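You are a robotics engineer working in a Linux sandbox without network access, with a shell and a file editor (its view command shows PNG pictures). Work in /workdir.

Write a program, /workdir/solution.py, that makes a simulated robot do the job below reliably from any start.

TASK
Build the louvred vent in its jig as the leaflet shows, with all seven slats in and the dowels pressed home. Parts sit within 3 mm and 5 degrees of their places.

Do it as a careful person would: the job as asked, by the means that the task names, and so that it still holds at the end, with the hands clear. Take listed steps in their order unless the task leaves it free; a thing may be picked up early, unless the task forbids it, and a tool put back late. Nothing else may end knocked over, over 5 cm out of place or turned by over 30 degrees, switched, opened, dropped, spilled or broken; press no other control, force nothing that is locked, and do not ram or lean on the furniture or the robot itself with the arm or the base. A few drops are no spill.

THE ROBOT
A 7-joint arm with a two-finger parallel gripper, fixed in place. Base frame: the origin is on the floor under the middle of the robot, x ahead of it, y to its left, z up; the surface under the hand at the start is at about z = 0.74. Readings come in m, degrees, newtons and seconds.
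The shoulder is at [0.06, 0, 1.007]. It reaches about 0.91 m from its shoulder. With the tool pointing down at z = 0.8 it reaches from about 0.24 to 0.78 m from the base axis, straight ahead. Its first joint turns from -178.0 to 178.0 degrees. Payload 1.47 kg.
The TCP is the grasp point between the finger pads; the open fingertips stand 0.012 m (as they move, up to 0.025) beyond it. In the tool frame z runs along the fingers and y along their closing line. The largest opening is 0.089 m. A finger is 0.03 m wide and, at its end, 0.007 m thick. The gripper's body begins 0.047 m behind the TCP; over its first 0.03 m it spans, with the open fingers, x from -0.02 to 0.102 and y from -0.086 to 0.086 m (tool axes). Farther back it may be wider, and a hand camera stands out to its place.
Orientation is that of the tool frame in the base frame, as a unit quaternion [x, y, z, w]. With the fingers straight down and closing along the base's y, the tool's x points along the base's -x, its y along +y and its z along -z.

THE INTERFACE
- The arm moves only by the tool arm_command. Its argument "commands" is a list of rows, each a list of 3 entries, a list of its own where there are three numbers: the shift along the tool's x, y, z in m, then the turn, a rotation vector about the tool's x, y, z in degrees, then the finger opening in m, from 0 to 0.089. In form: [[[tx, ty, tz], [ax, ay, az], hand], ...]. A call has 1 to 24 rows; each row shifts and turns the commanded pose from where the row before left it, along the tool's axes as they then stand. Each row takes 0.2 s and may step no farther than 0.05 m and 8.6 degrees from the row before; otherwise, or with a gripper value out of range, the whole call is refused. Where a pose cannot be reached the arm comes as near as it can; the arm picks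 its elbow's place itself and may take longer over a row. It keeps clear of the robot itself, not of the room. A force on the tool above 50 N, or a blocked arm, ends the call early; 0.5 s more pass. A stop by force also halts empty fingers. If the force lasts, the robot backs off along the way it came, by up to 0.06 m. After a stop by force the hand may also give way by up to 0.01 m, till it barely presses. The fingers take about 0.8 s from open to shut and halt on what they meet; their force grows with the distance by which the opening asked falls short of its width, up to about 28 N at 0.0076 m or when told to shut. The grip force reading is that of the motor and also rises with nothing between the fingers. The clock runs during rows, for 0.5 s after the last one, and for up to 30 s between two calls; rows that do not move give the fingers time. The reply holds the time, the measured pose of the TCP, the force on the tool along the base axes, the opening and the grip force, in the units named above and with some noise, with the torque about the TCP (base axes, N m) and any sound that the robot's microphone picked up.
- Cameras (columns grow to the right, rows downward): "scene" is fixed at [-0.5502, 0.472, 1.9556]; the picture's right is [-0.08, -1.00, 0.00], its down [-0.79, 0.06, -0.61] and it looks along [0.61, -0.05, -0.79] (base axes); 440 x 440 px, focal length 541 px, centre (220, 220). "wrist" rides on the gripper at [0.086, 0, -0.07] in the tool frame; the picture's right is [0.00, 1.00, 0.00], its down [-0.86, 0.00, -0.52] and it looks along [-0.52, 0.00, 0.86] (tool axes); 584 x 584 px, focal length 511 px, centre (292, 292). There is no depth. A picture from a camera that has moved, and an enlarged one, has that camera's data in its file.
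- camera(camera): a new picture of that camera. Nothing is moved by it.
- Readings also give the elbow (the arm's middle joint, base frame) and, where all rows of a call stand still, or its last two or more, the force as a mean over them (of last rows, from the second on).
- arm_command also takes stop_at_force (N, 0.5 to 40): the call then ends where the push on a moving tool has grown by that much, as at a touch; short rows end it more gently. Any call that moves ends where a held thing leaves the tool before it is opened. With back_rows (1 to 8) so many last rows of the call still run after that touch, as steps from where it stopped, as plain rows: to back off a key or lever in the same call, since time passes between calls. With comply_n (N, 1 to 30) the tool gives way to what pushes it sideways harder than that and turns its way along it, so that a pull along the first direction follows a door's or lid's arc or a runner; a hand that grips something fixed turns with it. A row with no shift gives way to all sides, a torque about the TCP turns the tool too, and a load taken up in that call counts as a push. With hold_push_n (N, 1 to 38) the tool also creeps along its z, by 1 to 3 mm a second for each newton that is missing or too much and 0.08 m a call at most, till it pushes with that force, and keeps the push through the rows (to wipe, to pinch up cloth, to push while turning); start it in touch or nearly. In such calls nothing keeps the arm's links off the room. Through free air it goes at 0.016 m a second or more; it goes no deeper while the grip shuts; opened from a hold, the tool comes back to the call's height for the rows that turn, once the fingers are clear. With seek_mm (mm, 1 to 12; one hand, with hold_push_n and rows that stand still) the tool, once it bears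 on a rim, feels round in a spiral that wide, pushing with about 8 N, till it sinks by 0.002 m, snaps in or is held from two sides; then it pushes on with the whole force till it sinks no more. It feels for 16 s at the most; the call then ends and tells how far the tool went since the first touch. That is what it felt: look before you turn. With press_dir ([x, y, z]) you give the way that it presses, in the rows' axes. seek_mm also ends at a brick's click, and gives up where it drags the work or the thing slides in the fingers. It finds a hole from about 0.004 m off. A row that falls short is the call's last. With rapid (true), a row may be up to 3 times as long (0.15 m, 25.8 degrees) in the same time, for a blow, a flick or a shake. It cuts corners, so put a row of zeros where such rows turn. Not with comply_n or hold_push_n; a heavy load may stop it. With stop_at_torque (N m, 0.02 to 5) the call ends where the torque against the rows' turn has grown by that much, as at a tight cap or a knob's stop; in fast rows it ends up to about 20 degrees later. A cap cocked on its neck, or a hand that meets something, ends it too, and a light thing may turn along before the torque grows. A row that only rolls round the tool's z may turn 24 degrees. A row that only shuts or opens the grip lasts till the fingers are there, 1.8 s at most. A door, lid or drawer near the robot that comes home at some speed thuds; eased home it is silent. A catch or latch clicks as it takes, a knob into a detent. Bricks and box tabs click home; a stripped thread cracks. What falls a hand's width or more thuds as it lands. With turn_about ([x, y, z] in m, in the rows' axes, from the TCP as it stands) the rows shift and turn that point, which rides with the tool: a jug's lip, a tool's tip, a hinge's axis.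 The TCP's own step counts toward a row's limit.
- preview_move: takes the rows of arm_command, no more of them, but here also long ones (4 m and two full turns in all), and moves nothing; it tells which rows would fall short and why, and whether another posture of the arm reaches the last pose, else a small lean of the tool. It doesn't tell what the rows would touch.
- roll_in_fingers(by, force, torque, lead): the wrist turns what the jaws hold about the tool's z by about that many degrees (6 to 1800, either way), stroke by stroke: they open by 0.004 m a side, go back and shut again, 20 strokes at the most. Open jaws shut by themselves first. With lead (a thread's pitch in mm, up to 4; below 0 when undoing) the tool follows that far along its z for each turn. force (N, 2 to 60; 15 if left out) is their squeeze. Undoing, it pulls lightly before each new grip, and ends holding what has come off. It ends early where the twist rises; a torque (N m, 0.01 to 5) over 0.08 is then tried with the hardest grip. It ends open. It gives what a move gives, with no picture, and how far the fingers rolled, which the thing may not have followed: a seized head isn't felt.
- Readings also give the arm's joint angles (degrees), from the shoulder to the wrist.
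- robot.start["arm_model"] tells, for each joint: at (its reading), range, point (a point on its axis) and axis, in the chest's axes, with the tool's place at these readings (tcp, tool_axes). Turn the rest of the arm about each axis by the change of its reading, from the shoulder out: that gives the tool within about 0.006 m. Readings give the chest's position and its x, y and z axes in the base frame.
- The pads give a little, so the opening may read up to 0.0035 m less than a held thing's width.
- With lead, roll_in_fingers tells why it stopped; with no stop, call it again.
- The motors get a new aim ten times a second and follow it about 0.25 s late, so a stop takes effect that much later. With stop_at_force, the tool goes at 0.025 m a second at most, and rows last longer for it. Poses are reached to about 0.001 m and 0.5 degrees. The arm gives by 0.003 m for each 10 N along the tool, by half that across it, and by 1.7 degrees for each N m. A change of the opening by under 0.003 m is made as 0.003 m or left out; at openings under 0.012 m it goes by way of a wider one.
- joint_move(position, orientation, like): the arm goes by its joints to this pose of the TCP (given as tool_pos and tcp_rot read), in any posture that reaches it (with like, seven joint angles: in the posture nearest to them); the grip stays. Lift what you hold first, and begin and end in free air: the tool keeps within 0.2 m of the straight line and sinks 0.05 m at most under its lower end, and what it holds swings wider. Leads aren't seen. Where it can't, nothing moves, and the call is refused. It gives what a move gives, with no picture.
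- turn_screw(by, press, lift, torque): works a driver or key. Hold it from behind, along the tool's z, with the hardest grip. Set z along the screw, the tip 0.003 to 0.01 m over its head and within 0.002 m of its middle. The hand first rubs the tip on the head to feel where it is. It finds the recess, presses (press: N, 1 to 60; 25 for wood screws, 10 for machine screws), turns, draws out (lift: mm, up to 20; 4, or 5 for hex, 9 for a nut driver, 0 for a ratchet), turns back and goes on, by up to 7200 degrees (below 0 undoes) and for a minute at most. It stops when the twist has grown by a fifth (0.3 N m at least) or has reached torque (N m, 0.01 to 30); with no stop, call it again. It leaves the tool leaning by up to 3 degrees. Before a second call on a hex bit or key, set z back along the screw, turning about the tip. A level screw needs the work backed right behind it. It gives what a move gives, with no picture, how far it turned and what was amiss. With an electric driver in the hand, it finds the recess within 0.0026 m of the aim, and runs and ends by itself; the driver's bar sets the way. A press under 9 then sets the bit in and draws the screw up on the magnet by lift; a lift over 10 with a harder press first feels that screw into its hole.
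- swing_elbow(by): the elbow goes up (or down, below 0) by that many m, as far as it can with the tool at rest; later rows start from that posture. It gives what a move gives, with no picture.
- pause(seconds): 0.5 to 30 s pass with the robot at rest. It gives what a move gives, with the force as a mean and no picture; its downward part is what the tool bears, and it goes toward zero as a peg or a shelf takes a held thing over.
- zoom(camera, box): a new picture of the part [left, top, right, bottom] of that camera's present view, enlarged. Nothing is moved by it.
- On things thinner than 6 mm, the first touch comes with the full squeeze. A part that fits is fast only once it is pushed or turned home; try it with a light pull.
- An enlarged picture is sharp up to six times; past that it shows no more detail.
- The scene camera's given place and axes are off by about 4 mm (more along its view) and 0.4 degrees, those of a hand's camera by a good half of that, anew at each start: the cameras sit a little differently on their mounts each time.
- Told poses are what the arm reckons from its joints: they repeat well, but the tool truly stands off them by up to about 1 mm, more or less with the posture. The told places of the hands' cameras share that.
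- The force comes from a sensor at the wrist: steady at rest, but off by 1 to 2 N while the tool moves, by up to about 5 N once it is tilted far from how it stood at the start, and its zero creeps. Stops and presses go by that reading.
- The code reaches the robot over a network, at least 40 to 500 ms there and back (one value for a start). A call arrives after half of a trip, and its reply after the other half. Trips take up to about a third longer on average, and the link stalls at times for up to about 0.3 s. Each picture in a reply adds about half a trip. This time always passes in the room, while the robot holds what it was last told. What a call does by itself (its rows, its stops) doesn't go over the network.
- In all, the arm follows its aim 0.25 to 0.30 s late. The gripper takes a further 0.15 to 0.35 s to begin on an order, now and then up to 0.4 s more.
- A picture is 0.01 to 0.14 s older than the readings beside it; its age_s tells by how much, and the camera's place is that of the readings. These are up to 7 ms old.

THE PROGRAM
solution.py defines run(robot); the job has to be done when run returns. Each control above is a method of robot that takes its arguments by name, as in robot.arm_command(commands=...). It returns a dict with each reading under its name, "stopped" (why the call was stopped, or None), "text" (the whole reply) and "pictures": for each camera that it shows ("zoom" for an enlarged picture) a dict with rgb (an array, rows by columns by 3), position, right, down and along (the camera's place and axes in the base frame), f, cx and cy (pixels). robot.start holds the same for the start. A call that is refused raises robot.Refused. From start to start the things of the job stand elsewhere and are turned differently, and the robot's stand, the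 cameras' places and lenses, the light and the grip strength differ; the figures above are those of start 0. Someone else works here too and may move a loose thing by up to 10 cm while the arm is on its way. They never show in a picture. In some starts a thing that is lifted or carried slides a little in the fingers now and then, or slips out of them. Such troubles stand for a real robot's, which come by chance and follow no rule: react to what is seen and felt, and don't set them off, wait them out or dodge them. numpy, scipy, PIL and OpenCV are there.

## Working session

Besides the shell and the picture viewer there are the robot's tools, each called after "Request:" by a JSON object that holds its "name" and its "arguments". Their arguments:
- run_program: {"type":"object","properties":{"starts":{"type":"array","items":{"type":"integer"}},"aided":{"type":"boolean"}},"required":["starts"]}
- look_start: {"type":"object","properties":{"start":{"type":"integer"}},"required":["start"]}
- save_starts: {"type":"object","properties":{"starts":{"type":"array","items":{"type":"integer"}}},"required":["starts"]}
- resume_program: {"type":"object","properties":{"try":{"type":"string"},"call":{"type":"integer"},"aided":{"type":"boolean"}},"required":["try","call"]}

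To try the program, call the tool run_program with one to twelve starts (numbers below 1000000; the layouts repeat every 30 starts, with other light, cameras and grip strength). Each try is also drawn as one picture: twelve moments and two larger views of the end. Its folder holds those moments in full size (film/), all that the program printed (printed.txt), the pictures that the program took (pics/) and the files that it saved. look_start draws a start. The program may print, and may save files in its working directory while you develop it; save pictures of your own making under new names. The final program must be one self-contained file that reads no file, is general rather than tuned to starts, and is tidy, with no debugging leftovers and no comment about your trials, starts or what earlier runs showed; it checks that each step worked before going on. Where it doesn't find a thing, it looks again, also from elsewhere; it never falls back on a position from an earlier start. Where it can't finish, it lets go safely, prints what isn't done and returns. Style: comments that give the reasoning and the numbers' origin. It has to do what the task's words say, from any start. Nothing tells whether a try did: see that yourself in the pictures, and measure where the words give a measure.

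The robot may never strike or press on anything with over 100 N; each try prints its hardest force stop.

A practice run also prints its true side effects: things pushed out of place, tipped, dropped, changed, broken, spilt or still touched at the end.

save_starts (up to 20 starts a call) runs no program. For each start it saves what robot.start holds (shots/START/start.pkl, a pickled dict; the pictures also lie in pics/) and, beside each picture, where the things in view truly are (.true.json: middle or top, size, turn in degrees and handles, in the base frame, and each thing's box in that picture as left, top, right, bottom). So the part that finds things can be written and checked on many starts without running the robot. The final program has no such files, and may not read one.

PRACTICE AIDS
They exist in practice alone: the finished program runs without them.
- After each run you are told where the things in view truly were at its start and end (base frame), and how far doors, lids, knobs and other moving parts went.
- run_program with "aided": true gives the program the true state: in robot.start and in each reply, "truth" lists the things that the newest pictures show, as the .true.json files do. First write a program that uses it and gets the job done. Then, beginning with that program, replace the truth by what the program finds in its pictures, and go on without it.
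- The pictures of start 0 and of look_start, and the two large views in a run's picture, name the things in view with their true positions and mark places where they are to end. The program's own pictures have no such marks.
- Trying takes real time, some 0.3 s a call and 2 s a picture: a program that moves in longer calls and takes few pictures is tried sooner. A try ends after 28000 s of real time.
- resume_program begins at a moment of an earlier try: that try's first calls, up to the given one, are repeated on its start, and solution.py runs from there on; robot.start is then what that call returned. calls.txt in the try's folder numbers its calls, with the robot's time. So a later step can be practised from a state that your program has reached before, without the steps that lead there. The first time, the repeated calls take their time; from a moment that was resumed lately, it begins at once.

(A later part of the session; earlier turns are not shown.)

```bash
cd /workdir && sed -n 1,420p src/g_build.py
```

```text
# ---------------------------------------------------------------------------- the job

TOLD_LEVEL = 0.74
SIDES, ENDS = {1: 'left', -1: 'right'}, {-1: 'near', 1: 'far'}
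# The leaflet's steps in its order, as name: (kind, side, place along the jambs).
STEPS = {**{kind.name: (kind, side, 0) for side, kind in JAMBS.items()},
         **{f'{ENDS[end]} rail': (RAIL, 0, end * SOCKET_X) for end in ENDS},
         **{f'slat {i + 1}': (SLAT, 0, x) for i, x in enumerate(MOUTHS)},
         **{f'{ENDS[end]} {SIDES[side]} dowel': (DOWEL, side, end * HOLE_X) for side in SIDES for end in ENDS},
         **{f'{SIDES[side]} strip': (STRIP, side, 0) for side in SIDES}}


def view(target, bearing, tilt, distance):
    """The tool's pose for a picture of the target; the camera looks `tilt` from straight down toward `bearing`."""
    return (shift(*target) @ turn('z', bearing) @ DOWN @ turn('y', tilt) @ turn('z', 90) @ shift(z=-distance)
            @ inv(WRIST_CAMERA))


class Builder:
    def __init__(self, robot):
        self.robot, self.arm, self.camera = robot, Arm(robot), Camera()
        self.kinematics = self.arm.kinematics
        self.planner = Planner(self.kinematics)
        self.level = TOLD_LEVEL
        self.jig = self.leaflet = None
        self.measured_up = False
        self.survey_shifts = itertools.cycle([(0, 0), (0.04, 0.04), (-0.04, -0.04), (0.04, -0.04)])
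        self.loose, self.built, self.done = [], {}, set()
        self.tried = []                            # the hand's poses at the picks of the present step
        self.held = self.hold = self.grip = None   # the thing in the hand, its pose in the tool frame, its grip
        self.grain = None                          # the marks on it
        self.engaged = None                        # the seat whose guides it may be in

    # ------------------------------------------------------------------ what is where

    @property
    def bench(self):
        return self.jig @ shift(z=-PLATE)

    def fixtures(self):
        boxes = boxes_of(self.built.values())
        if self.jig is not None:
            boxes += placed(self.jig, JIG_BOXES)
        if self.leaflet is not None:
            boxes += placed(self.leaflet, LEAFLET_BOXES)
        return boxes

    def room(self, but=None):
        """All that is known to stand about, with the robot's own foot."""
        foot = placed(pose(pos=self.kinematics.shoulder), [box((-0.06, 0.06), (-0.06, 0.06), (-0.27, -0.1))])
        return Room(foot + self.fixtures() + boxes_of(thing for thing in self.loose if thing is not but),
                    [] if self.jig is None else placed(self.bench, WALLS), self.level)

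    def hand(self):
        """What it holds may have slid down by some millimetres."""
        if not self.held:
            return Hand(self.arm.opening)
        return Hand(self.grip.width, [(self.hold @ shift(*-by * self.grip.way), self.held.kind.half) for by in (0, 0.012)])

    def station(self, x):
        """The frame midway between the jambs, x along them."""
        left, right = (apply(self.built[JAMBS[side].name].pose, (x, 0, 0)) for side in (1, -1))
        return flat(*(left + right) / 2, heading(left - right) - 90)

    def seat(self, name):
        kind, side, x = STEPS[name]
        both_ways = HALF_TURNS[:2]
        if kind in JAMB_SIDES:
            return Seat(name, kind, self.jig @ shift(0, side * JAMB_Y, kind.half[2]), [np.eye(4)], 0.0135, JAMB_ENTRY)
        if kind is RAIL:
            return Seat(name, kind, self.station(x) @ turn('z', 90), both_ways, 0.046)
        if kind is SLAT:
            # The grooves fall away from the robot at 45 degrees and hold a slat's middle 21 mm under their mouths.
            frame = self.station(x + 0.021) @ shift(z=0.002) @ turn('y', -45) @ turn('z', 90)
            return Seat(name, kind, frame, both_ways, 0.0585, SLAT_ENTRY, least=0.041, most=0.029)
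        top = self.built[JAMBS[side].name].pose @ shift(x, side * HOLE_Y, JAMB_HALF[2])
        if kind is STRIP:
            return Seat(name, kind, top @ shift(z=kind.half[2]), both_ways, 0.014)
        lies = [turn('z', a) @ turn('y', b) for a in range(0, 360, 30) for b in (90, -90)]
        return Seat(name, kind, top @ shift(z=kind.half[0] - HOLE_DEPTH), lies, HOLE_DEPTH, least=0.012, most=0.006, push=8)

    # ------------------------------------------------------------------ moving and looking

    def travel(self, goal, height=0.06):
        """The tallest loose things, the slats in their block, stand 0.058 m high; go over them wherever they may be."""
        arm, q = self.arm, self.kinematics.solve(goal, strict=False)
        if q is None:
            raise NoWay('a pose is out of reach')
        room, hand = self.room(self.held), self.hand()
        poses = self.planner.route((arm.aim, arm.joints), (goal, q), room, hand, height)
        if poses is None and hand.lowest(arm.aim) < self.level + 0.1:
            self.rise(0.06)   # the arm may be too folded or stretched to lift the hand straight up
            poses = self.planner.route((arm.aim, arm.joints), (goal, q), room, hand, height)
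        if poses is None:
            raise NoWay('no clear way was found')
        arm.move(*poses, step=0.03 if self.held else 0.045, degrees=8.4, rest=1)
        arm.take_posture(arm.joints if self.held else q)

    def rise(self, by):
        """Feel the way up, and a little toward an easy reach; a stretched arm cannot go straight up at all."""
        arm, at = self.arm, self.arm.aim[:3, 3]
        inward = turn('z', self.kinematics.bearing(at))[:3, 0] * np.sign(0.45 - self.kinematics.radius(at))
        shares = (0.4, 0.8) if arm.joints[3] < STRAIGHT + 22 else (0, 0.25)
        arm.follow([shift(*inward * by * share) @ raised(arm.aim, up) for share, up in zip(shares, (by / 2, by))],
                   step=0.005, stop_at_force=6)

    def snap(self):
        picture = Picture(self.robot.camera(camera='wrist')['pictures']['wrist'], self.camera)
        picture.cover(placed(picture.tool, finger_boxes(self.arm.reply['width'])), 1.5 * MM)
        return picture

    def look_from(self, views, height):
        """A picture from the first of these poses that the arm reaches with ease, or None."""
        room, hand = self.room(), Hand(OPEN)
        self.arm.opening = OPEN
        for T in views:
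            q = self.planner.posture(T, room)
            if q is not None and self.kinematics.strain(q) < 0.5 and room.gap(T, hand) > 0.03:
                with contextlib.suppress(NoWay):
                    self.travel(T, height)
                    return self.snap()
        return None

    def look_down_on(self, targets):
        """Pictures from 0.45 m up, which keeps the hand above the leaflet."""
        if abs(wrap(self.kinematics.bearing(targets[-1]) - self.arm.joints[0])) < abs(
                wrap(self.kinematics.bearing(targets[0]) - self.arm.joints[0])):
            targets = targets[::-1]
        pictures = [self.look_from((view(target, self.kinematics.bearing(target), tilt, 0.45 / np.cos(np.radians(tilt)))
                                    for tilt in (0, 10, -10, 20, -20, 30, -31, 40)), 0.28) for target in targets]
        if not any(pictures):
            raise Trouble('the hand cannot get over the bench')
        return [picture for picture in pictures if picture]

    def look_round_jig(self, sides):
        """Pictures that each hold the whole jig, from these bearings in its frame."""
        ahead = heading(self.jig[:3, 0])
        pictures = [self.look_from((view(self.jig[:3, 3], ahead + side + off, tilt, 0.33) for off in (0, 20, -20)
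                                    for tilt in ((-25, -15) if side else (5, -5, -15))), 0.14) for side in sides]
        return [picture for picture in pictures if picture]

    def look_round_part(self, kind, T):
        """Pictures that each hold the whole part, from its four sides."""
        distance = np.clip(2.4 * kind.half[0], 0.22, 0.34)
        pictures = [self.look_from((view(T[:3, 3], heading(T[:3, 0]) + side + off, tilt, distance) for off, tilt in
                                    ((0, -25), (25, -25), (-25, -25), (180, 20), (0, -12), (180, 8))), 0.16)
                    for side in (90, 0, -90, 180)]
        return [picture for picture in pictures if picture]

    def survey(self):
        """Pictures of all the bench in reach, each time from other places."""
        x, y = next(self.survey_shifts)
        return self.look_down_on([apply(self.bench, (x + across, y + along, 0)) for along, order in
                                  ((-0.42, 1), (-0.14, -1), (0.14, 1), (0.42, -1)) for across in (-0.05, 0.2)[::order]])

    def find_jig(self):
        """First in the fixed camera's picture, else in a sweep of the wrist camera."""
        shoulder = self.kinematics.shoulder
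        self.jig = find_jig([Picture(self.robot.start['pictures']['scene'], Camera())], self.level, shoulder)
        for radius in (0.45, 0.55):
            if self.jig is None:
                arc = [apply(flat(*shoulder[:2], self.level, a), (radius, 0, 0)) for a in range(-75, 76, 25)]
                self.jig = find_jig(self.look_down_on(arc), self.level, shoulder)
        if self.jig is None:
            raise Trouble('the jig was not found')

    def feel_plate(self):
        """Pictures can't well tell the plate's height from the camera's own, so touch the plate."""
        arm = self.arm
        arm.opening = 0
        home = flat(*self.jig[:3, 3], self.kinematics.bearing(self.jig[:3, 3])) @ DOWN @ shift(z=-tip(0))
        self.travel(raised(home, 0.03))
        if not arm.follow([raised(home, -0.02)], step=0.004, stop_at_force=3):
            raise Trouble('the jig\'s plate was not felt')
        self.jig = raised(self.jig, arm.measured[2, 3] - home[2, 3])
        self.level = self.jig[2, 3] - PLATE
        arm.move(raised(home, 0.04))

    def calibrate(self):
        """The jig's place and the wrist camera's mounting, from the screws seen from three sides."""
        pictures = []
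        for sides in ((90, 0, -90), (-60, 30, 120)):
            pictures += self.look_round_jig(sides)
            self.camera.error = np.eye(4)
            (_, T), = Plan(pictures, self.jig @ shift(z=JIG_RIM_Z), (-0.25, 0.25), (-0.2, 0.2), 0.003).search(
                JIG_RIMS, np.arange(-4, 5), 1)
            T, _, _ = fit(JIG_RIMS, T, pictures, [0.004, 0.004, 0, 0, 0, 1],
                          camera_spread=[0.004, 0.004, 0.004, 0.3, 0.3, 0.3])
            T = T @ shift(z=-JIG_RIM_Z)
            stops = apply(T, [[(x, y, 0.0135) for y in np.linspace(-0.06, 0.06, 25)] for x in (-0.159, 0.159)])
            colours = np.vstack([picture.sample(stops, np.eye(3)).reshape(-1, 3) for picture in pictures])
            self.camera.gain *= JIG_WOOD / np.nanmedian(colours, 0)
            for _ in range(3):
                T, share, count = fit(JIG_SCREWS, T, pictures, [0.002, 0.002, 0, 0, 0, 0.5],
                                      camera_spread=[0.002, 0.002, 0.002, 0.3, 0.3, 0.3])
            if share > 0.5 and count > 150:
                self.jig = T
                return
        raise Trouble('the jig could not be measured')

    def take_stock(self, needed, pictures=None):
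        """Find what is not built in. For the kinds that are needed now, seek fallen parts too and look twice."""
        wanted = {kind: kind.count - sum(thing.kind is kind for thing in self.built.values()) for kind in KINDS}
        pictures, before = pictures or self.survey(), self.loose

        def missing(kind):
            return wanted[kind] - sum(thing.kind is kind for thing in self.loose)

        for last in (False, True):
            leaflet = find_leaflet(pictures, self.bench, AREA)
            self.leaflet = self.leaflet if leaflet is None else leaflet
            self.loose = find_things(pictures, self.bench, AREA, wanted, self.fixtures())
            # What does not show again may be hidden by a fallen part. It stays listed and is checked when its turn comes.
            for thing in sorted(before, key=lambda thing: thing.stray):
                twins = boxes_of(other for other in self.loose if other.kind is thing.kind)
                if missing(thing.kind) and (thing.kind not in needed if thing.stray else
                                            gap(apply(thing.pose, thing.kind.points), twins) > 0.018):
                    self.loose.append(thing)
            for kind in needed:
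                guesses = [thing.pose for thing in before if thing.kind is kind and thing.stray]
                while missing(kind) and (last or guesses) and self.find_fallen(kind, pictures, guesses):
                    pass
            if last or self.leaflet is not None and not any(missing(kind) for kind in needed):
                return
            pictures = pictures + self.survey()

    def find_fallen(self, kind, pictures, guesses):
        """Look for a part that may lie any way up, first in the survey and then from close by; returns whether it is found."""
        known = self.loose + list(self.built.values())
        alike = boxes_of(thing for thing in known if thing.kind.red == kind.red)
        alike += [] if self.leaflet is None else placed(self.leaflet, LEAFLET_BOXES)   # its drawings have the parts' colours
        unlike = boxes_of(thing for thing in known if thing.kind.red != kind.red) + placed(self.jig, JIG_BOXES[:1])
        (unlike if kind.red else alike).extend(placed(self.jig, JIG_BOXES[1:]))
        screens, swing = alike + unlike, np.degrees(2 * MM / kind.half)
        T, cover = Leftovers(pictures, kind.red, self.bench, alike, unlike).search(kind.half, guesses)
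        # A part that lies on others of its colour hardly stands out from above, so also look where it was lost.
        for T in [T] * int(cover > 0.3) + guesses[:1]:
            pictures = pictures + self.look_round_part(kind, T)
            T, cover = Leftovers(pictures, kind.red, self.bench, alike, unlike).search(kind.half, [T] + guesses)
            if cover < 0.5:
                continue
            for _ in range(2):
                T, share, _ = fit(balanced(kind.outline, 4), T, pictures,
                                  [0.004, 0.002, 0.002, min(swing[1:]), swing[0], swing[0]], kind.tint, screens)
            if share > 0.53:   # true parts reach 0.6 and more, look-alikes 0.47
                self.loose.append(Thing(kind, right_way_up(kind, settled(kind, T, self.level), pictures, screens), stray=True))
                return True
        return False

    def look_into_jig(self, side):
        """A picture from the left (1) or the right; the jambs, which the jig leaves some play, are measured anew."""
        pictures = self.look_round_jig([90 * side]) or self.look_round_jig([0])
        if not pictures:
            raise Trouble('the jig cannot be looked into')
        for side, kind in JAMBS.items():
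            if kind.name in self.built:
                jamb = self.built[kind.name]
                T, share, count = fit(jamb_top(side), jamb.pose, pictures, [0.0012, 0.0012, 0, 0, 0, 0.3], RED,
                                      boxes_of(thing for thing in self.built.values() if thing.kind in (DOWEL, STRIP)))
                if share > 0.4 and count > 100:
                    jamb.pose = T
        return pictures

    def see_seated(self, seat, pictures):
        """How far the seat's part shows from home along its way in, or None where it does not show there."""
        kind, home = seat.kind, seat.frame @ seat.lies[0]
        screens = placed(self.jig, JIG_BOXES) + boxes_of(thing for name, thing in self.built.items() if name != seat.name)
        # Only a slat's way in runs across the view; the depth of the other parts is felt.
        edges, spread = ((SLAT_TOP, [0.0003, 0.0003, 0.008, 0, 0.5, 0.1]) if kind is SLAT else
                         (kind.edges, [0.001, 0.001, 0.001, 0, 0, 0.3]))
        T, share, count = fit(edges, home, pictures, spread, kind.tint, screens)
        return seat.error(T)[0] if share > 0.4 and count > 8 and right_way_round(kind, T, pictures, screens) else None

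    # ------------------------------------------------------------------ picking up

    def hover(self, T, way):
        over = self.planner.lookout(T, way, self.room())
        if over is None:
            raise Trouble('there is no room for the hand')
        self.arm.opening = OPEN
        self.travel(over)

    def see_part(self, thing, grip):
        """Measure a loose part's pose anew from where the hand is about to take it."""
        kind, face = thing.kind, thing.pose @ grip.face
        picture = self.snap()
        if face[2, 2] > 0.9999:          # it lies flat
            spread = [0.0025, 0.002, 0, 0, 0, min(5, np.degrees(0.0015 / kind.half[0]))]
        elif abs(face[2, 0]) > 0.9999:   # it stands on end
            spread = [0, 0.0025, 0.0025, 3, 0.5, 3]
        else:
            spread = [0.002, 0.002, 0.0015, 2, 1, 1]
        screens = self.room(thing).boxes
        found = fit_closely(grip.edges, face, picture, spread, kind.tint, screens)
        if found is None and thing.stray:   # the grip on a fallen part may leave neither of its ends in view
            found = fit_closely(grip.edges, face, picture, [0, *spread[1:]], kind.tint, screens)
        if (found is None or wood_share(kind, found, grip.half, [picture]) < 0.8
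                or thing.pose[2, 2] > 0.9 and not right_way_round(kind, found @ inv(grip.face), [picture], screens)):
            thing.stray = True
            raise Trouble(f'the {kind.name} is not where it was')
        thing.pose = found @ inv(grip.face)
        self.grain = Grain(picture, found, grip.half) if kind.red else None

    def pick(self, thing, grip):
        arm, kind = self.arm, thing.kind
        self.tried.append(thing.pose @ grip.tool)
        self.hover(thing.pose @ grip.tool, thing.pose[:3, :3] @ grip.way)
        if not thing.play:
            self.see_part(thing, grip)
        at, way = thing.pose @ grip.tool, thing.pose[:3, :3] @ grip.way
        wide = grip.width + SPARE + 2 * thing.play
        arm.set_fingers(wide)
        sunk, over = 0.0, shift(*0.03 * way) @ at
        if way[2] > 0.9999 and bare_hand(grip.width).lowest(at) < self.level + 2 * MM:
            # The pads have to reach nearly down to the bench, so they feel for it.
            touched = arm.follow([over, raised(at, 0.004)], step=0.005, stop_at_force=4) or arm.follow(
                [raised(at, -0.008)], step=0.001, stop_at_force=3)
            arm.follow([raised(arm.aim, -0.001)], rest=1)   # at a stop the hand may have backed off the bench
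            sunk = self.level - Hand(arm.opening).lowest(arm.measured)
            blocked = not touched or abs(sunk) > 3.5 * MM
            if not blocked:
                at = raised(at, -sunk)
                arm.move(at)
        else:
            blocked = arm.follow([over, at], step=0.005, stop_at_force=5)
            if blocked and apart(arm.measured, at)[0] < 2.5 * MM:   # the pads have met what the part lies on
                at, blocked = shift(*0.8 * MM * way) @ arm.measured, False
                arm.move(at)
        if blocked:
            arm.follow([over])
            raise Trouble(f'the fingers met something beside the {kind.name}')
        tool = raised(arm.measured, sunk)
        if not -4 * MM < arm.set_fingers(0) - grip.width < 1.5 * MM:
            arm.set_fingers(wide)
            arm.follow([over])
            raise Trouble(f'the fingers did not close on the {kind.name}')
        # The pads centre the part and square it; its place along them stays as it was seen.
        hold = inv(tool) @ thing.pose
        square = inv(grip.tool)[:3, :3]
        swivel = np.degrees(rotvec(pose(hold[:3, :3] @ square.T))[1])
        self.held, self.grip = thing, grip
        self.hold = pose(turn('y', swivel)[:3, :3] @ square, hold[:3, 3] * [1, 0, 1])
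        self.loose.remove(thing)
        arm.move(raised(at, 0.022), step=0.005, stop_at_force=15)

    def holds(self):
        return self.held is not None and self.arm.reply['width'] > self.grip.width - 4 * MM

    def see_hold(self, picture):
        """Measure how the part lies in the fingers, where it can slide and swivel; returns whether it was seen.

        The camera lies in the plane of these moves, so it tells them apart by how wide the part shows,
        and red wood also by its grain.
        """
        kind, grip, pivot = self.held.kind, self.grip, shift(*self.grip.pivot)
        if not self.holds():
            raise Trouble(f'the {kind.name} slipped out of the fingers')
        guess, found, spreads = picture.tool @ self.hold @ grip.face, None, [(3, 4, 2), (4, 6, 6)]
        if kind.red:
            T, match = self.grain.locate(picture, guess, grip.pivot)
            if match > 0.52:   # true matches reach 0.6 and more
                guess, found, spreads = T, T, [(1, 1, 1)]
        for along, down, swivel in spreads:
            T = fit_closely(moved(inv(pivot), grip.edges), guess @ pivot, picture,
                            [along * MM, 0.5 * MM, down * MM, 0.2, swivel, 0.2], kind.tint)
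            if T is not None:
                found = T @ inv(pivot)
                break
        if found is not None:
            self.hold = inv(picture.tool) @ found @ inv(grip.face)
            self.grain = Grain(picture, found, grip.half) if kind.red else None
        return found is not None

    # ------------------------------------------------------------------ building in

    def see_frame(self, picture):
        """Where the jambs show from this very posture, as a small move of the whole frame."""
        if not all(kind.name in self.built for kind in JAMBS.values()):
            return np.eye(4)
        centre = picture.tool @ self.hold
        picture.cover([(centre, self.held.kind.half)], 1.5 * MM)
        centre = pose(pos=centre[:3, 3])
        edges = np.vstack([moved(inv(centre) @ self.built[kind.name].pose, jamb_top(side)) for side, kind in JAMBS.items()])
        screens = boxes_of(thing for thing in self.built.values() if thing.kind in (DOWEL, STRIP))
        T, share, count = fit(edges, centre, [picture], [0.0022, 0.0022, 0.0015, 0, 0, 0.2], RED, screens)
        return T @ inv(centre) if share > 0.35 and count > 15 else np.eye(4)

    def before(self, seat, lie):
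        """The hand's pose for a picture of the held part together with its guides."""
        T = seat.backed(seat.frame @ lie @ inv(self.hold), seat.travel + 0.015)
        if seat.kind is STRIP:   # it would hide its dowels, so look from beside them
            return shift(*0.035 * np.sign(apply(inv(self.jig), seat.frame[:3, 3])[1]) * self.jig[:3, 1]) @ T
        ahead = np.sign(T[:3, 0] @ seat.frame[:3, 0]) * seat.frame[:3, 0]
        if seat.kind is RAIL:    # its tail shows best over the dark plate
            return shift(*-0.025 * ahead) @ T
        if seat.kind is SLAT:    # its end has to show over the jamb, as pale things may lie beyond that
            eye = (T @ WRIST_CAMERA)[:3, 3] - seat.frame[:3, 3]
            end = SLAT_HALF[0] * ahead + (seat.travel + 0.015 + SLAT_HALF[2]) * seat.frame[:3, 2]
            behind = end + (end - eye) * (JAMB_HALF[2] - end[2]) / (end - eye)[2]
            return shift(*np.clip(JAMB_Y - behind @ ahead, -0.05, 0) * ahead) @ T
        return T

    def push(self, seat, home, short):
        """Take the hand to `short` before home; after a touch push on while that gains way."""
        arm, left = self.arm, np.inf
        goal = seat.backed(home, short or -1.5 * MM)
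        while True:
            stopped = arm.follow([goal], step=0.003, rest=2, stop_at_force=seat.push)
            before, left = left, (arm.measured[:3, 3] - home[:3, 3]) @ seat.frame[:3, 2]
            if not stopped or before - left < MM or left < short + 1.5 * MM:
                return left

    def enter(self, seat, lie, drift, aim):
        """One try at the seat; returns whether the part is in."""
        arm = self.arm
        frame, tool = drift @ seat.frame @ shift(*np.array(aim) * MM), lie @ inv(self.hold)
        home = frame @ tool
        short = self.planner.release(seat, seat.frame @ tool, self.room(), self.grip, least=0)
```

```bash
cd /workdir && sed -n 420,840p src/g_build.py
```

```text
        short = self.planner.release(seat, seat.frame @ tool, self.room(), self.grip, least=0)
        if short is None:
            raise Trouble(f'the {seat.name} has slid too far in the fingers')
        first, *others = (frame @ station @ tool for station in seat.stations(1 if tool[0, 0] > 0 else -1))
        arm.move(*[seat.backed(first, 0.008)] * 2, first, step=0.012, rest=2)
        idle = np.array(arm.reply['torque'])

        def caught():
            # A part that catches at one end swivels between the pads, which takes 0.3 N m but hardly any force.
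            return abs((arm.reply['torque'] - idle) @ home[:3, 1]) > 0.25

        self.engaged = seat
        # The arm lags its aim, so it rests at each corner.
        arm.follow([T for T in others for _ in range(3)], step=0.002, stop_at_force=seat.push)
        entered = (arm.measured[:3, 3] - home[:3, 3]) @ frame[:3, 2] < seat.travel - 2.5 * MM and not caught()
        if entered:
            self.push(seat, home, short)
            entered = not (short and caught())
        picture = self.snap()
        self.see_hold(picture)
        T = inv(drift) @ picture.tool @ self.hold
        along, _, angle = seat.error(T)
        if seat.kind is RAIL and along < seat.travel - 0.015 and angle < 2.5:
            return True   # both tails are in; if it sticks it would lift the jambs, so it is pressed home instead
        return entered and seat.guides(T)

    def back_out(self):
        """Draw the held part out of its guides; returns False if it is stuck there."""
        arm, seat = self.arm, self.engaged
        by = seat.foot(seat.frame @ seat.lies[0]) + seat.travel + 0.012 - seat.foot(arm.aim @ self.hold)
        if arm.follow([seat.backed(arm.aim, by)], step=0.004, stop_at_force=20):
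            return False
        self.engaged = None
        return True

    def insert(self, seat, lie):
        """Take the held part into its seat."""
        for aim in AIMS:
            picture = self.snap()
            if not self.see_hold(picture):
                raise Trouble(f'the {seat.kind.name} is not seen in the fingers')
            if self.enter(seat, lie, self.see_frame(picture), aim) or not self.back_out():
                return
            if self.kinematics.solve_from(self.before(seat, lie), self.arm.joints) is None:
                raise Trouble(f'the {seat.name} has slid too far in the fingers')
            self.arm.move(self.before(seat, lie), step=0.008, rest=1)
            self.arm.take_posture(self.arm.joints)
        raise Trouble(f'the {seat.name} does not go in')

    def bear(self, seat, home, idle, force, until):
        """Push on till the hand is `until` before home or has borne on with that force; returns how far it stays short.

        The arm gives sideways under a push, by up to 0.4 of it, which would cock and wedge a dowel.
        So it goes in small steps, each of which also steers the side force out (the arm gives 0.35 mm per N).
        """
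        arm, way, borne = self.arm, seat.frame[:3, 2], 0
        for _ in range(40):
            felt = np.array(arm.reply['ft_force']) - idle
            left, push = (arm.measured[:3, 3] - home[:3, 3]) @ way, felt @ way
            borne += push > force
            step = 0.35 * (felt - push * way) - np.clip(0.3 * (force + 1 - push), -1, 2) * way
            if left < until or borne > 3 or arm.follow([shift(*step * MM) @ arm.aim], rest=2):
                break
        return left

    def insert_dowel(self, seat, lie):
        """The pads hide how a dowel lies in them, so it feels for its hole. Once in, it would lift the jamb if pulled."""
        arm = self.arm
        home = self.see_frame(self.snap()) @ seat.frame @ lie @ inv(self.hold)
        for aim in DOWEL_AIMS:
            aside = apply(turn('z', heading(home[:3, 0])), (*aim, 0)) * MM
            arm.move(shift(*aside) @ seat.backed(home, seat.travel + 0.004), step=0.006, rest=3)
            idle = np.array(arm.reply['ft_force'])
            self.engaged = seat
            # It sinks 5 mm into its hole before the fit tightens.
            if self.bear(seat, home, idle, 3, seat.travel - 0.004) < seat.travel - 0.003:
                self.bear(seat, home, idle, seat.push, seat.most + 1.5 * MM)
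                if self.holds():
                    return
            if not self.holds() or not self.back_out():
                break
        raise Trouble(f'the {seat.name} does not go in')

    def let_go(self, way):
        """Open a little and draw the fingers back the way they came, as far as the arm reaches."""
        arm = self.arm
        self.held = self.engaged = None
        arm.set_fingers(self.grip.loose)
        arm.follow([self.planner.shifted(arm.aim, arm.joints, 0.035 * way, bend=3)[0]], step=0.009)

    def press(self, seat, spot, start, force):
        """Push a spot (in the seat's frame) home with the shut fingers; returns how far it stays short."""
        arm, hand = self.arm, Hand(0)
        room = self.room()
        point = apply(seat.frame, spot)
        options = []
        for a in range(0, 360, 90):
            T = flat(*point, heading(self.jig[:3, 0]) + a) @ DOWN @ shift(z=-tip(0))
            q = self.planner.posture(T, room)
            if q is not None and room.gap(raised(T, 0.002), hand) > 0:
                options.append((self.kinematics.strain(q) + abs(q[6] - arm.joints[6]) / 400, a, T))
        if not options:
            raise Trouble(f'the fingers cannot get at the {seat.name}')
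        home = min(options, key=lambda option: option[:2])[2]
        arm.opening = 0
        self.travel(seat.backed(home, start + 0.008), 0.085)
        idle = np.array(arm.reply['ft_force'])
        arm.follow([seat.backed(home, -0.004)], step=0.002, stop_at_force=4)
        left = self.bear(seat, home, idle, force, -2.5 * MM)
        arm.follow([seat.backed(home, max(left, 0) + by) for by in (0.003, 0.02)], step=0.008)
        return left

    # ------------------------------------------------------------------ parts that lie awkwardly

    def free_spots(self, thing, axis):
        """Seats for a thing with this axis upright, the handiest first: at an easy reach, and near the jig."""
        kind, boxes = thing.kind, self.room(thing).boxes
        lies = [(turn('y', 90), turn('x', 90), np.eye(4))[axis] @ twin for twin in HALF_TURNS]
        if kind is SLAT and axis != 1:   # it is too thin to stand by itself
            slats = boxes_of(other for other in self.loose if other.kind is SLAT and other is not thing)
            for block, slot in itertools.product((other for other in self.loose if other.kind is SLAT_BLOCK), SLOTS):
                T = block.pose @ shift(0, slot, SLOT_FLOOR - SLAT_BLOCK.half[2] + kind.half[axis])
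                if gap(apply(T @ lies[0], kind.points), slats) > 0.012:
                    yield Seat('slot', kind, T, lies, 0.016)
            return
        spots = [flat(*apply(self.bench, (x, y, kind.half[axis])), heading(self.jig[:3, 0]) + a) for a in range(0, 180, 30)
                 for x, y in itertools.product(*(np.arange(low + 0.08, high - 0.08, 0.04) for low, high in BENCH))]
        spots.sort(key=lambda T: 3 * abs(self.kinematics.radius(T[:3, 3]) - 0.42) + apart(T, self.jig)[0])
        for T in spots:
            points = apply(T @ lies[0], kind.points)
            on_bench = apply(inv(self.bench), points)[:, :2, None] - BENCH
            if (on_bench * [1, -1]).min() > 0.04 and gap(points, boxes) > 0.025:
                yield Seat('bench', kind, T, lies, 0.004)

    def set_down(self, T):
        """Lower the held part to T, or till something bears it if it has slid in the fingers.

        A slat feels for its slot, where it sinks 16 mm deeper than beside it.
        """
        arm, thing = self.arm, self.held
        in_slot, highest = thing.kind is SLAT and abs(T[2, 1]) < 0.5, 0
        self.travel(raised(T @ inv(self.hold), 0.04))
        seen = thing.kind.red and self.see_hold(self.snap())
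        for aside in 2 * SLOT_AIMS:
            home = T @ shift(y=aside * MM) @ inv(self.hold)
            arm.move(raised(home, 0.036), step=0.008, rest=1)
            if not (self.holds() and arm.follow([raised(home, -0.012)], step=0.002, stop_at_force=3)):
                raise Trouble(f'nothing was felt under the {thing.kind.name}')
            left = arm.measured[2, 3] - home[2, 3]
            highest = max(highest, left)
            if not in_slot or left < max(0.007, highest - 0.011):
                place = (arm.measured @ self.hold)[:3, 3]
                on_something = seen and left > 5 * MM
                thing.pose = pose(T[:3, :3], [*place[:2], place[2] if on_something else T[2, 3]])
                self.loose.append(thing)
                return self.let_go(T[:3, :3] @ self.grip.way)
            arm.move(raised(home, 0.036))
        raise Trouble('the slat does not go into its slot')

    def takes(self, thing, choices):
        """The grips that can be taken on a thing, but for those that were tried in vain."""
        fresh = [grip for grip in choices
                 if not any(np.less(apart(thing.pose @ grip.tool, T), (0.008, 8)).all() for T in self.tried)]
        return self.planner.takes(thing, fresh, self.room(thing))

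    def stage(self, thing, choices, axis, onward, seat=None):
        """Move a part with one of these grips so that this axis is upright; returns whether that could be done.

        Where it is put down, one of the onward grips has to take it, and to the seat if one is given.
        """
        planner, kind, room, options = self.planner, thing.kind, self.room(thing), []
        takes = list(itertools.islice(self.takes(thing, choices), 8))
        for spot in itertools.islice(self.free_spots(thing, axis), 150 * bool(takes)):
            for lie in spot.lies:
                move = planner.transfer(takes, Seat(spot.name, kind, spot.frame, [lie], spot.travel), room)
                if move:
                    there = planner.takes(Thing(kind, spot.frame @ lie), onward, room)
                    next_move = planner.transfer(there, seat, room) if seat else next(there, None)
                    if next_move:
                        options.append((move[0] + next_move[0], spot.frame @ lie, move[1]))
            if len(options) > 7:
                break
        if options:
            _, T, grip = min(options, key=lambda option: option[0])
            self.pick(thing, grip)
            self.set_down(T)
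        return bool(options)

    def rearrange(self, thing, seat):
        """Bring a part that cannot be built in from where it lies one move nearer to that; returns whether it could.

        One that lies on its side is stood on end, where the fingers get at its other faces. If it lies too
        cramped for the leaning hand that this takes, it is first moved into the open.
        """
        kind = thing.kind
        upright, sideways, inverted = ([grip for grip in FALLEN_GRIPS[kind] if round(grip.way[2]) == up] for up in (1, 0, -1))
        upright = CARRYING_GRIPS[kind] + upright * thing.stray
        tipping = [grip for grip in sideways + inverted if grip.lean >= 45]
        return self.stage(thing, upright, 2, FITTING_GRIPS[kind], seat) or thing.stray and (
            self.stage(thing, tipping, 0, upright)
            or self.stage(thing, sideways, 1, tipping)
            or self.stage(thing, upright + inverted, 2, upright + tipping))

    def drag(self, thing):
        """Slide a part that no grip gets at into the open, with the shut fingertips pressed on it."""
        arm, room, hand, options = self.arm, self.room(thing), bare_hand(0), []
        above = thing.pose[:3, 3] + 0.4 * UP
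        top = above - UP * first_hit(above, -UP[None], thing.boxes)[0]
        points = apply(raised(thing.pose, 2 * MM), thing.kind.points)
        for a, b in itertools.product(range(0, 360, 30), range(0, 360, 45)):
            by, T = 0.05 * turn('z', a)[:3, 0], flat(*top, b) @ DOWN @ shift(z=-tip(0))
            on_bench = apply(inv(self.bench), top + by)[:2, None] - BENCH
            gaps = [gap(points + part * by, room.boxes) for part in (0, 0.3, 1)]
            if (on_bench * [1, -1]).min() > 0.04 and gaps[1] > min(gaps[0], 0) - MM:
                cost = sum(self.planner.stand(shift(*part * by) @ T, UP, room, hand)[0] for part in (0, 1))
                options.append((cost - gaps[2] / 0.01, T, by))
        cost, T, by = min(options, key=lambda option: option[0], default=(np.inf, None, None))
        if cost == np.inf:
            raise Trouble(f'no grip takes the {thing.kind.name} from where it lies')
        arm.opening = 0
        self.travel(raised(T, 0.02))
        if arm.follow([raised(T, -0.006)], step=0.002, stop_at_force=4):
            arm.follow([shift(*by) @ raised(arm.aim, -MM)], step=0.005, stop_at_force=12)
        self.rise(0.04)
        thing.stray = True
        self.take_stock([thing.kind])

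    def rake_in(self, strip):
        room, options = self.room(), []
        for rake, along in itertools.product(RAKES, np.arange(-0.16, 0.161, 0.04)):
            T = strip.pose @ shift(along) @ rake.tool
            inward = -T[:3, 0] * [1, 1, 0] / np.linalg.norm(T[:2, 0])
            if inward @ (T[:3, 3] - self.kinematics.shoulder) < 0:
                cost, _ = self.planner.stand(T, UP, room, bare_hand(OPEN))
                options.append((rake.cost + cost + abs(along) / 0.04, T, inward))
        cost, T, inward = min(options, key=lambda option: option[0])
        if cost == np.inf:
            raise Trouble('a cover strip is out of reach')
        arm = self.arm
        self.hover(T, UP)
        if not arm.follow([raised(T, 0.03), T], step=0.005, stop_at_force=4):
            arm.follow([shift(*inward * 0.09) @ T], step=0.005, stop_at_force=6)
        arm.follow([shift(*-inward * 0.006) @ arm.aim, raised(arm.aim, 0.06)], step=0.01)
        self.loose.remove(strip)
        self.take_stock([STRIP])

    # ------------------------------------------------------------------ the steps

    def plan(self, seat):
        """The handiest loose part for the seat, its grip and how it is to lie there.

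        A fallen part goes first, as it may lie on others.
        """
        for _ in range(5):
            things = sorted((thing for thing in self.loose if thing.kind is seat.kind),
                            key=lambda thing: (not thing.stray, self.kinematics.radius(thing.pose[:3, 3])))
            if not things:
                raise Trouble(f'no {seat.kind.name} is to be found')
            for stray in (True, False):
                group = [thing for thing in things if thing.stray == stray]
                for thing in group:
                    # The grips for building in are too exact to be taken on a part that leans by over 4 degrees.
                    plan = thing.pose[2, 2] > 0.997 and self.planner.transfer(
                        self.takes(thing, FITTING_GRIPS[seat.kind]), seat, self.room(thing))
                    if plan:
                        return thing, *plan[1:]
                if any(self.rearrange(thing, seat) for thing in group):
                    break
            else:
                far = self.kinematics.radius(things[0].pose[:3, 3]) > 0.55
                (self.rake_in if seat.kind is STRIP and far else self.drag)(things[0])
        raise Trouble(f'no grip takes the {seat.name} to its place')

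    def fetch(self, seat):
        """Get a part into the seat's guides, unless one has fallen in by itself."""
        thing = next((thing for thing in self.loose if thing.kind is seat.kind and seat.guides(thing.pose)), None)
        if thing:
            self.loose.remove(thing)
        else:
            thing, grip, lie = self.plan(seat)
            self.pick(thing, grip)
            self.travel(self.before(seat, lie))
            (self.insert_dowel if seat.kind is DOWEL else self.insert)(seat, lie)
            thing.pose = self.arm.measured @ self.hold
            self.let_go(seat.frame[:3, 2])
        thing.short = seat.least if seat.kind is DOWEL else seat.error(thing.pose)[0]
        thing.pose = seat.frame @ seat.lies[0]
        self.built[seat.name] = thing

    def build_in(self, name):
        seat = self.seat(name)
        kind = seat.kind
        if name not in self.built:
            self.fetch(seat)
        thing = self.built[name]
        if kind is not SLAT:
            # A dowel's press fit takes 10 to 14 N. A part is home where twice that gains no more way.
            for force in (28, 36):
                if thing.short > (1.5 if kind is DOWEL else 2) * MM:
                    thing.short = self.press(seat, (0, 0, kind.half[0 if kind is DOWEL else 2]), thing.short, force)
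            if thing.short > 2.8 * MM:
                if kind not in (RAIL, DOWEL):   # it fits loosely, so it rests on something and has to come off again
                    self.strike_off(name)
                raise Trouble(f'the {name} stands {thing.short / MM:.0f} mm proud')
        for _ in range(3):
            left = self.check(name)
            if left < 2 * MM:
                self.done.add(name)
                self.tried = []
                return
            if kind is SLAT:   # its own weight has not taken it all the way
                self.press(seat, (0, -0.0028, SLAT_HALF[2] - 0.0006), left, 10)
        raise Trouble(f'the {name} stays {left / MM:.0f} mm short of home')

    def check(self, name):
        """How far a part that was let go of shows from home; it is struck off if no picture shows it there."""
        first = STEPS[name][1] or -np.sign(self.arm.joints[6])
        for side in (first, -first):
            pictures = self.look_into_jig(side)
            left = self.see_seated(self.seat(name), pictures)
            if left is not None:
                return left
        self.strike_off(name)
        raise Trouble(f'the {name} is not seen in its place')

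    def strike_off(self, name):
        thing = self.built.pop(name)
        thing.stray = True
        self.loose.append(thing)
        self.done.discard(name)

    def put_back(self):
        """To where it came from; or to a free spot, if it came from where it had fallen."""
        thing, grip = self.held, copy.copy(self.grip)
        grip.tool = inv(self.hold)
        for spot in itertools.islice(self.free_spots(thing, 1 if abs(grip.way[1]) > 0.5 else 2), 150 * thing.stray):
            plan = self.planner.transfer([(0, grip, self.arm.joints)], spot, self.room())
            if plan:
                return self.set_down(spot.frame @ plan[2])
        return self.set_down(thing.pose)

    def free_hand(self):
        """Put down what is still in the hand, at worst on what lies under it, and lift the hand off the work."""
        arm = self.arm
        for attempt in range(3):
            with contextlib.suppress(Trouble):
                arm.follow([arm.aim])
                if not self.holds() or self.engaged and not self.back_out():
                    break
                if attempt == 2:
                    arm.follow([raised(arm.aim, self.level - self.hand().lowest(arm.aim) - 0.02)], step=0.005, stop_at_force=3)
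                    break
                if attempt:
                    self.held.stray = True
                    self.rise(0.03)
                self.put_back()
        if self.held:
            thing, seat = self.held, self.engaged
            thing.pose = arm.measured @ self.hold
            if not seat:   # till it is seen, take it to have fallen straight down
                thing.pose = raised(thing.pose, self.level - apply(thing.pose, thing.kind.points)[:, 2].min())
            thing.stray = True
            self.loose.append(thing)
            self.let_go(seat.frame[:3, 2] if seat else UP)
        self.rise(0.04)

    def recover(self):
        """After a trouble, look at everything afresh. Till a rail joins them, a jamb may have been knocked out."""
        self.free_hand()
        if len(self.built) <= len(JAMBS):
            for name in list(self.built):
                with contextlib.suppress(Trouble):
                    self.check(name)
        if self.measured_up:
            self.take_stock([STEPS[self.to_do()[0]][0]])

    def prepare(self):
        self.find_jig()
        pictures = self.survey()
        self.leaflet = find_leaflet(pictures, self.bench, AREA)
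        self.feel_plate()
        self.calibrate()
        self.measured_up = True
        self.take_stock(PARTS, pictures)

    def to_do(self):
        return [name for name in STEPS if name not in self.done]

    def work(self):
        """Take the steps in their order; give up after ten troubles in a row."""
        troubles = 0
        for _ in range(3 * len(STEPS)):
            if not self.to_do() or troubles == 10:
                return
            try:
                if troubles:
                    self.recover()
                if not self.measured_up:
                    self.prepare()
                self.build_in(self.to_do()[0])
                troubles = 0
            except (Trouble, self.robot.Refused) as trouble:
                print(f'Trouble: {trouble}.')
                troubles += 1


def run(robot):
    builder = Builder(robot)
    try:
        builder.work()
    finally:
        if builder.to_do():
            with contextlib.suppress(Trouble, robot.Refused):
                builder.free_hand()
                builder.rise(0.1)
            print('Not done: ' + ', '.join(builder.to_do()) + '.')
        else:   # the last check has left the hand 0.2 m over the work
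            print('The vent is built.')
```

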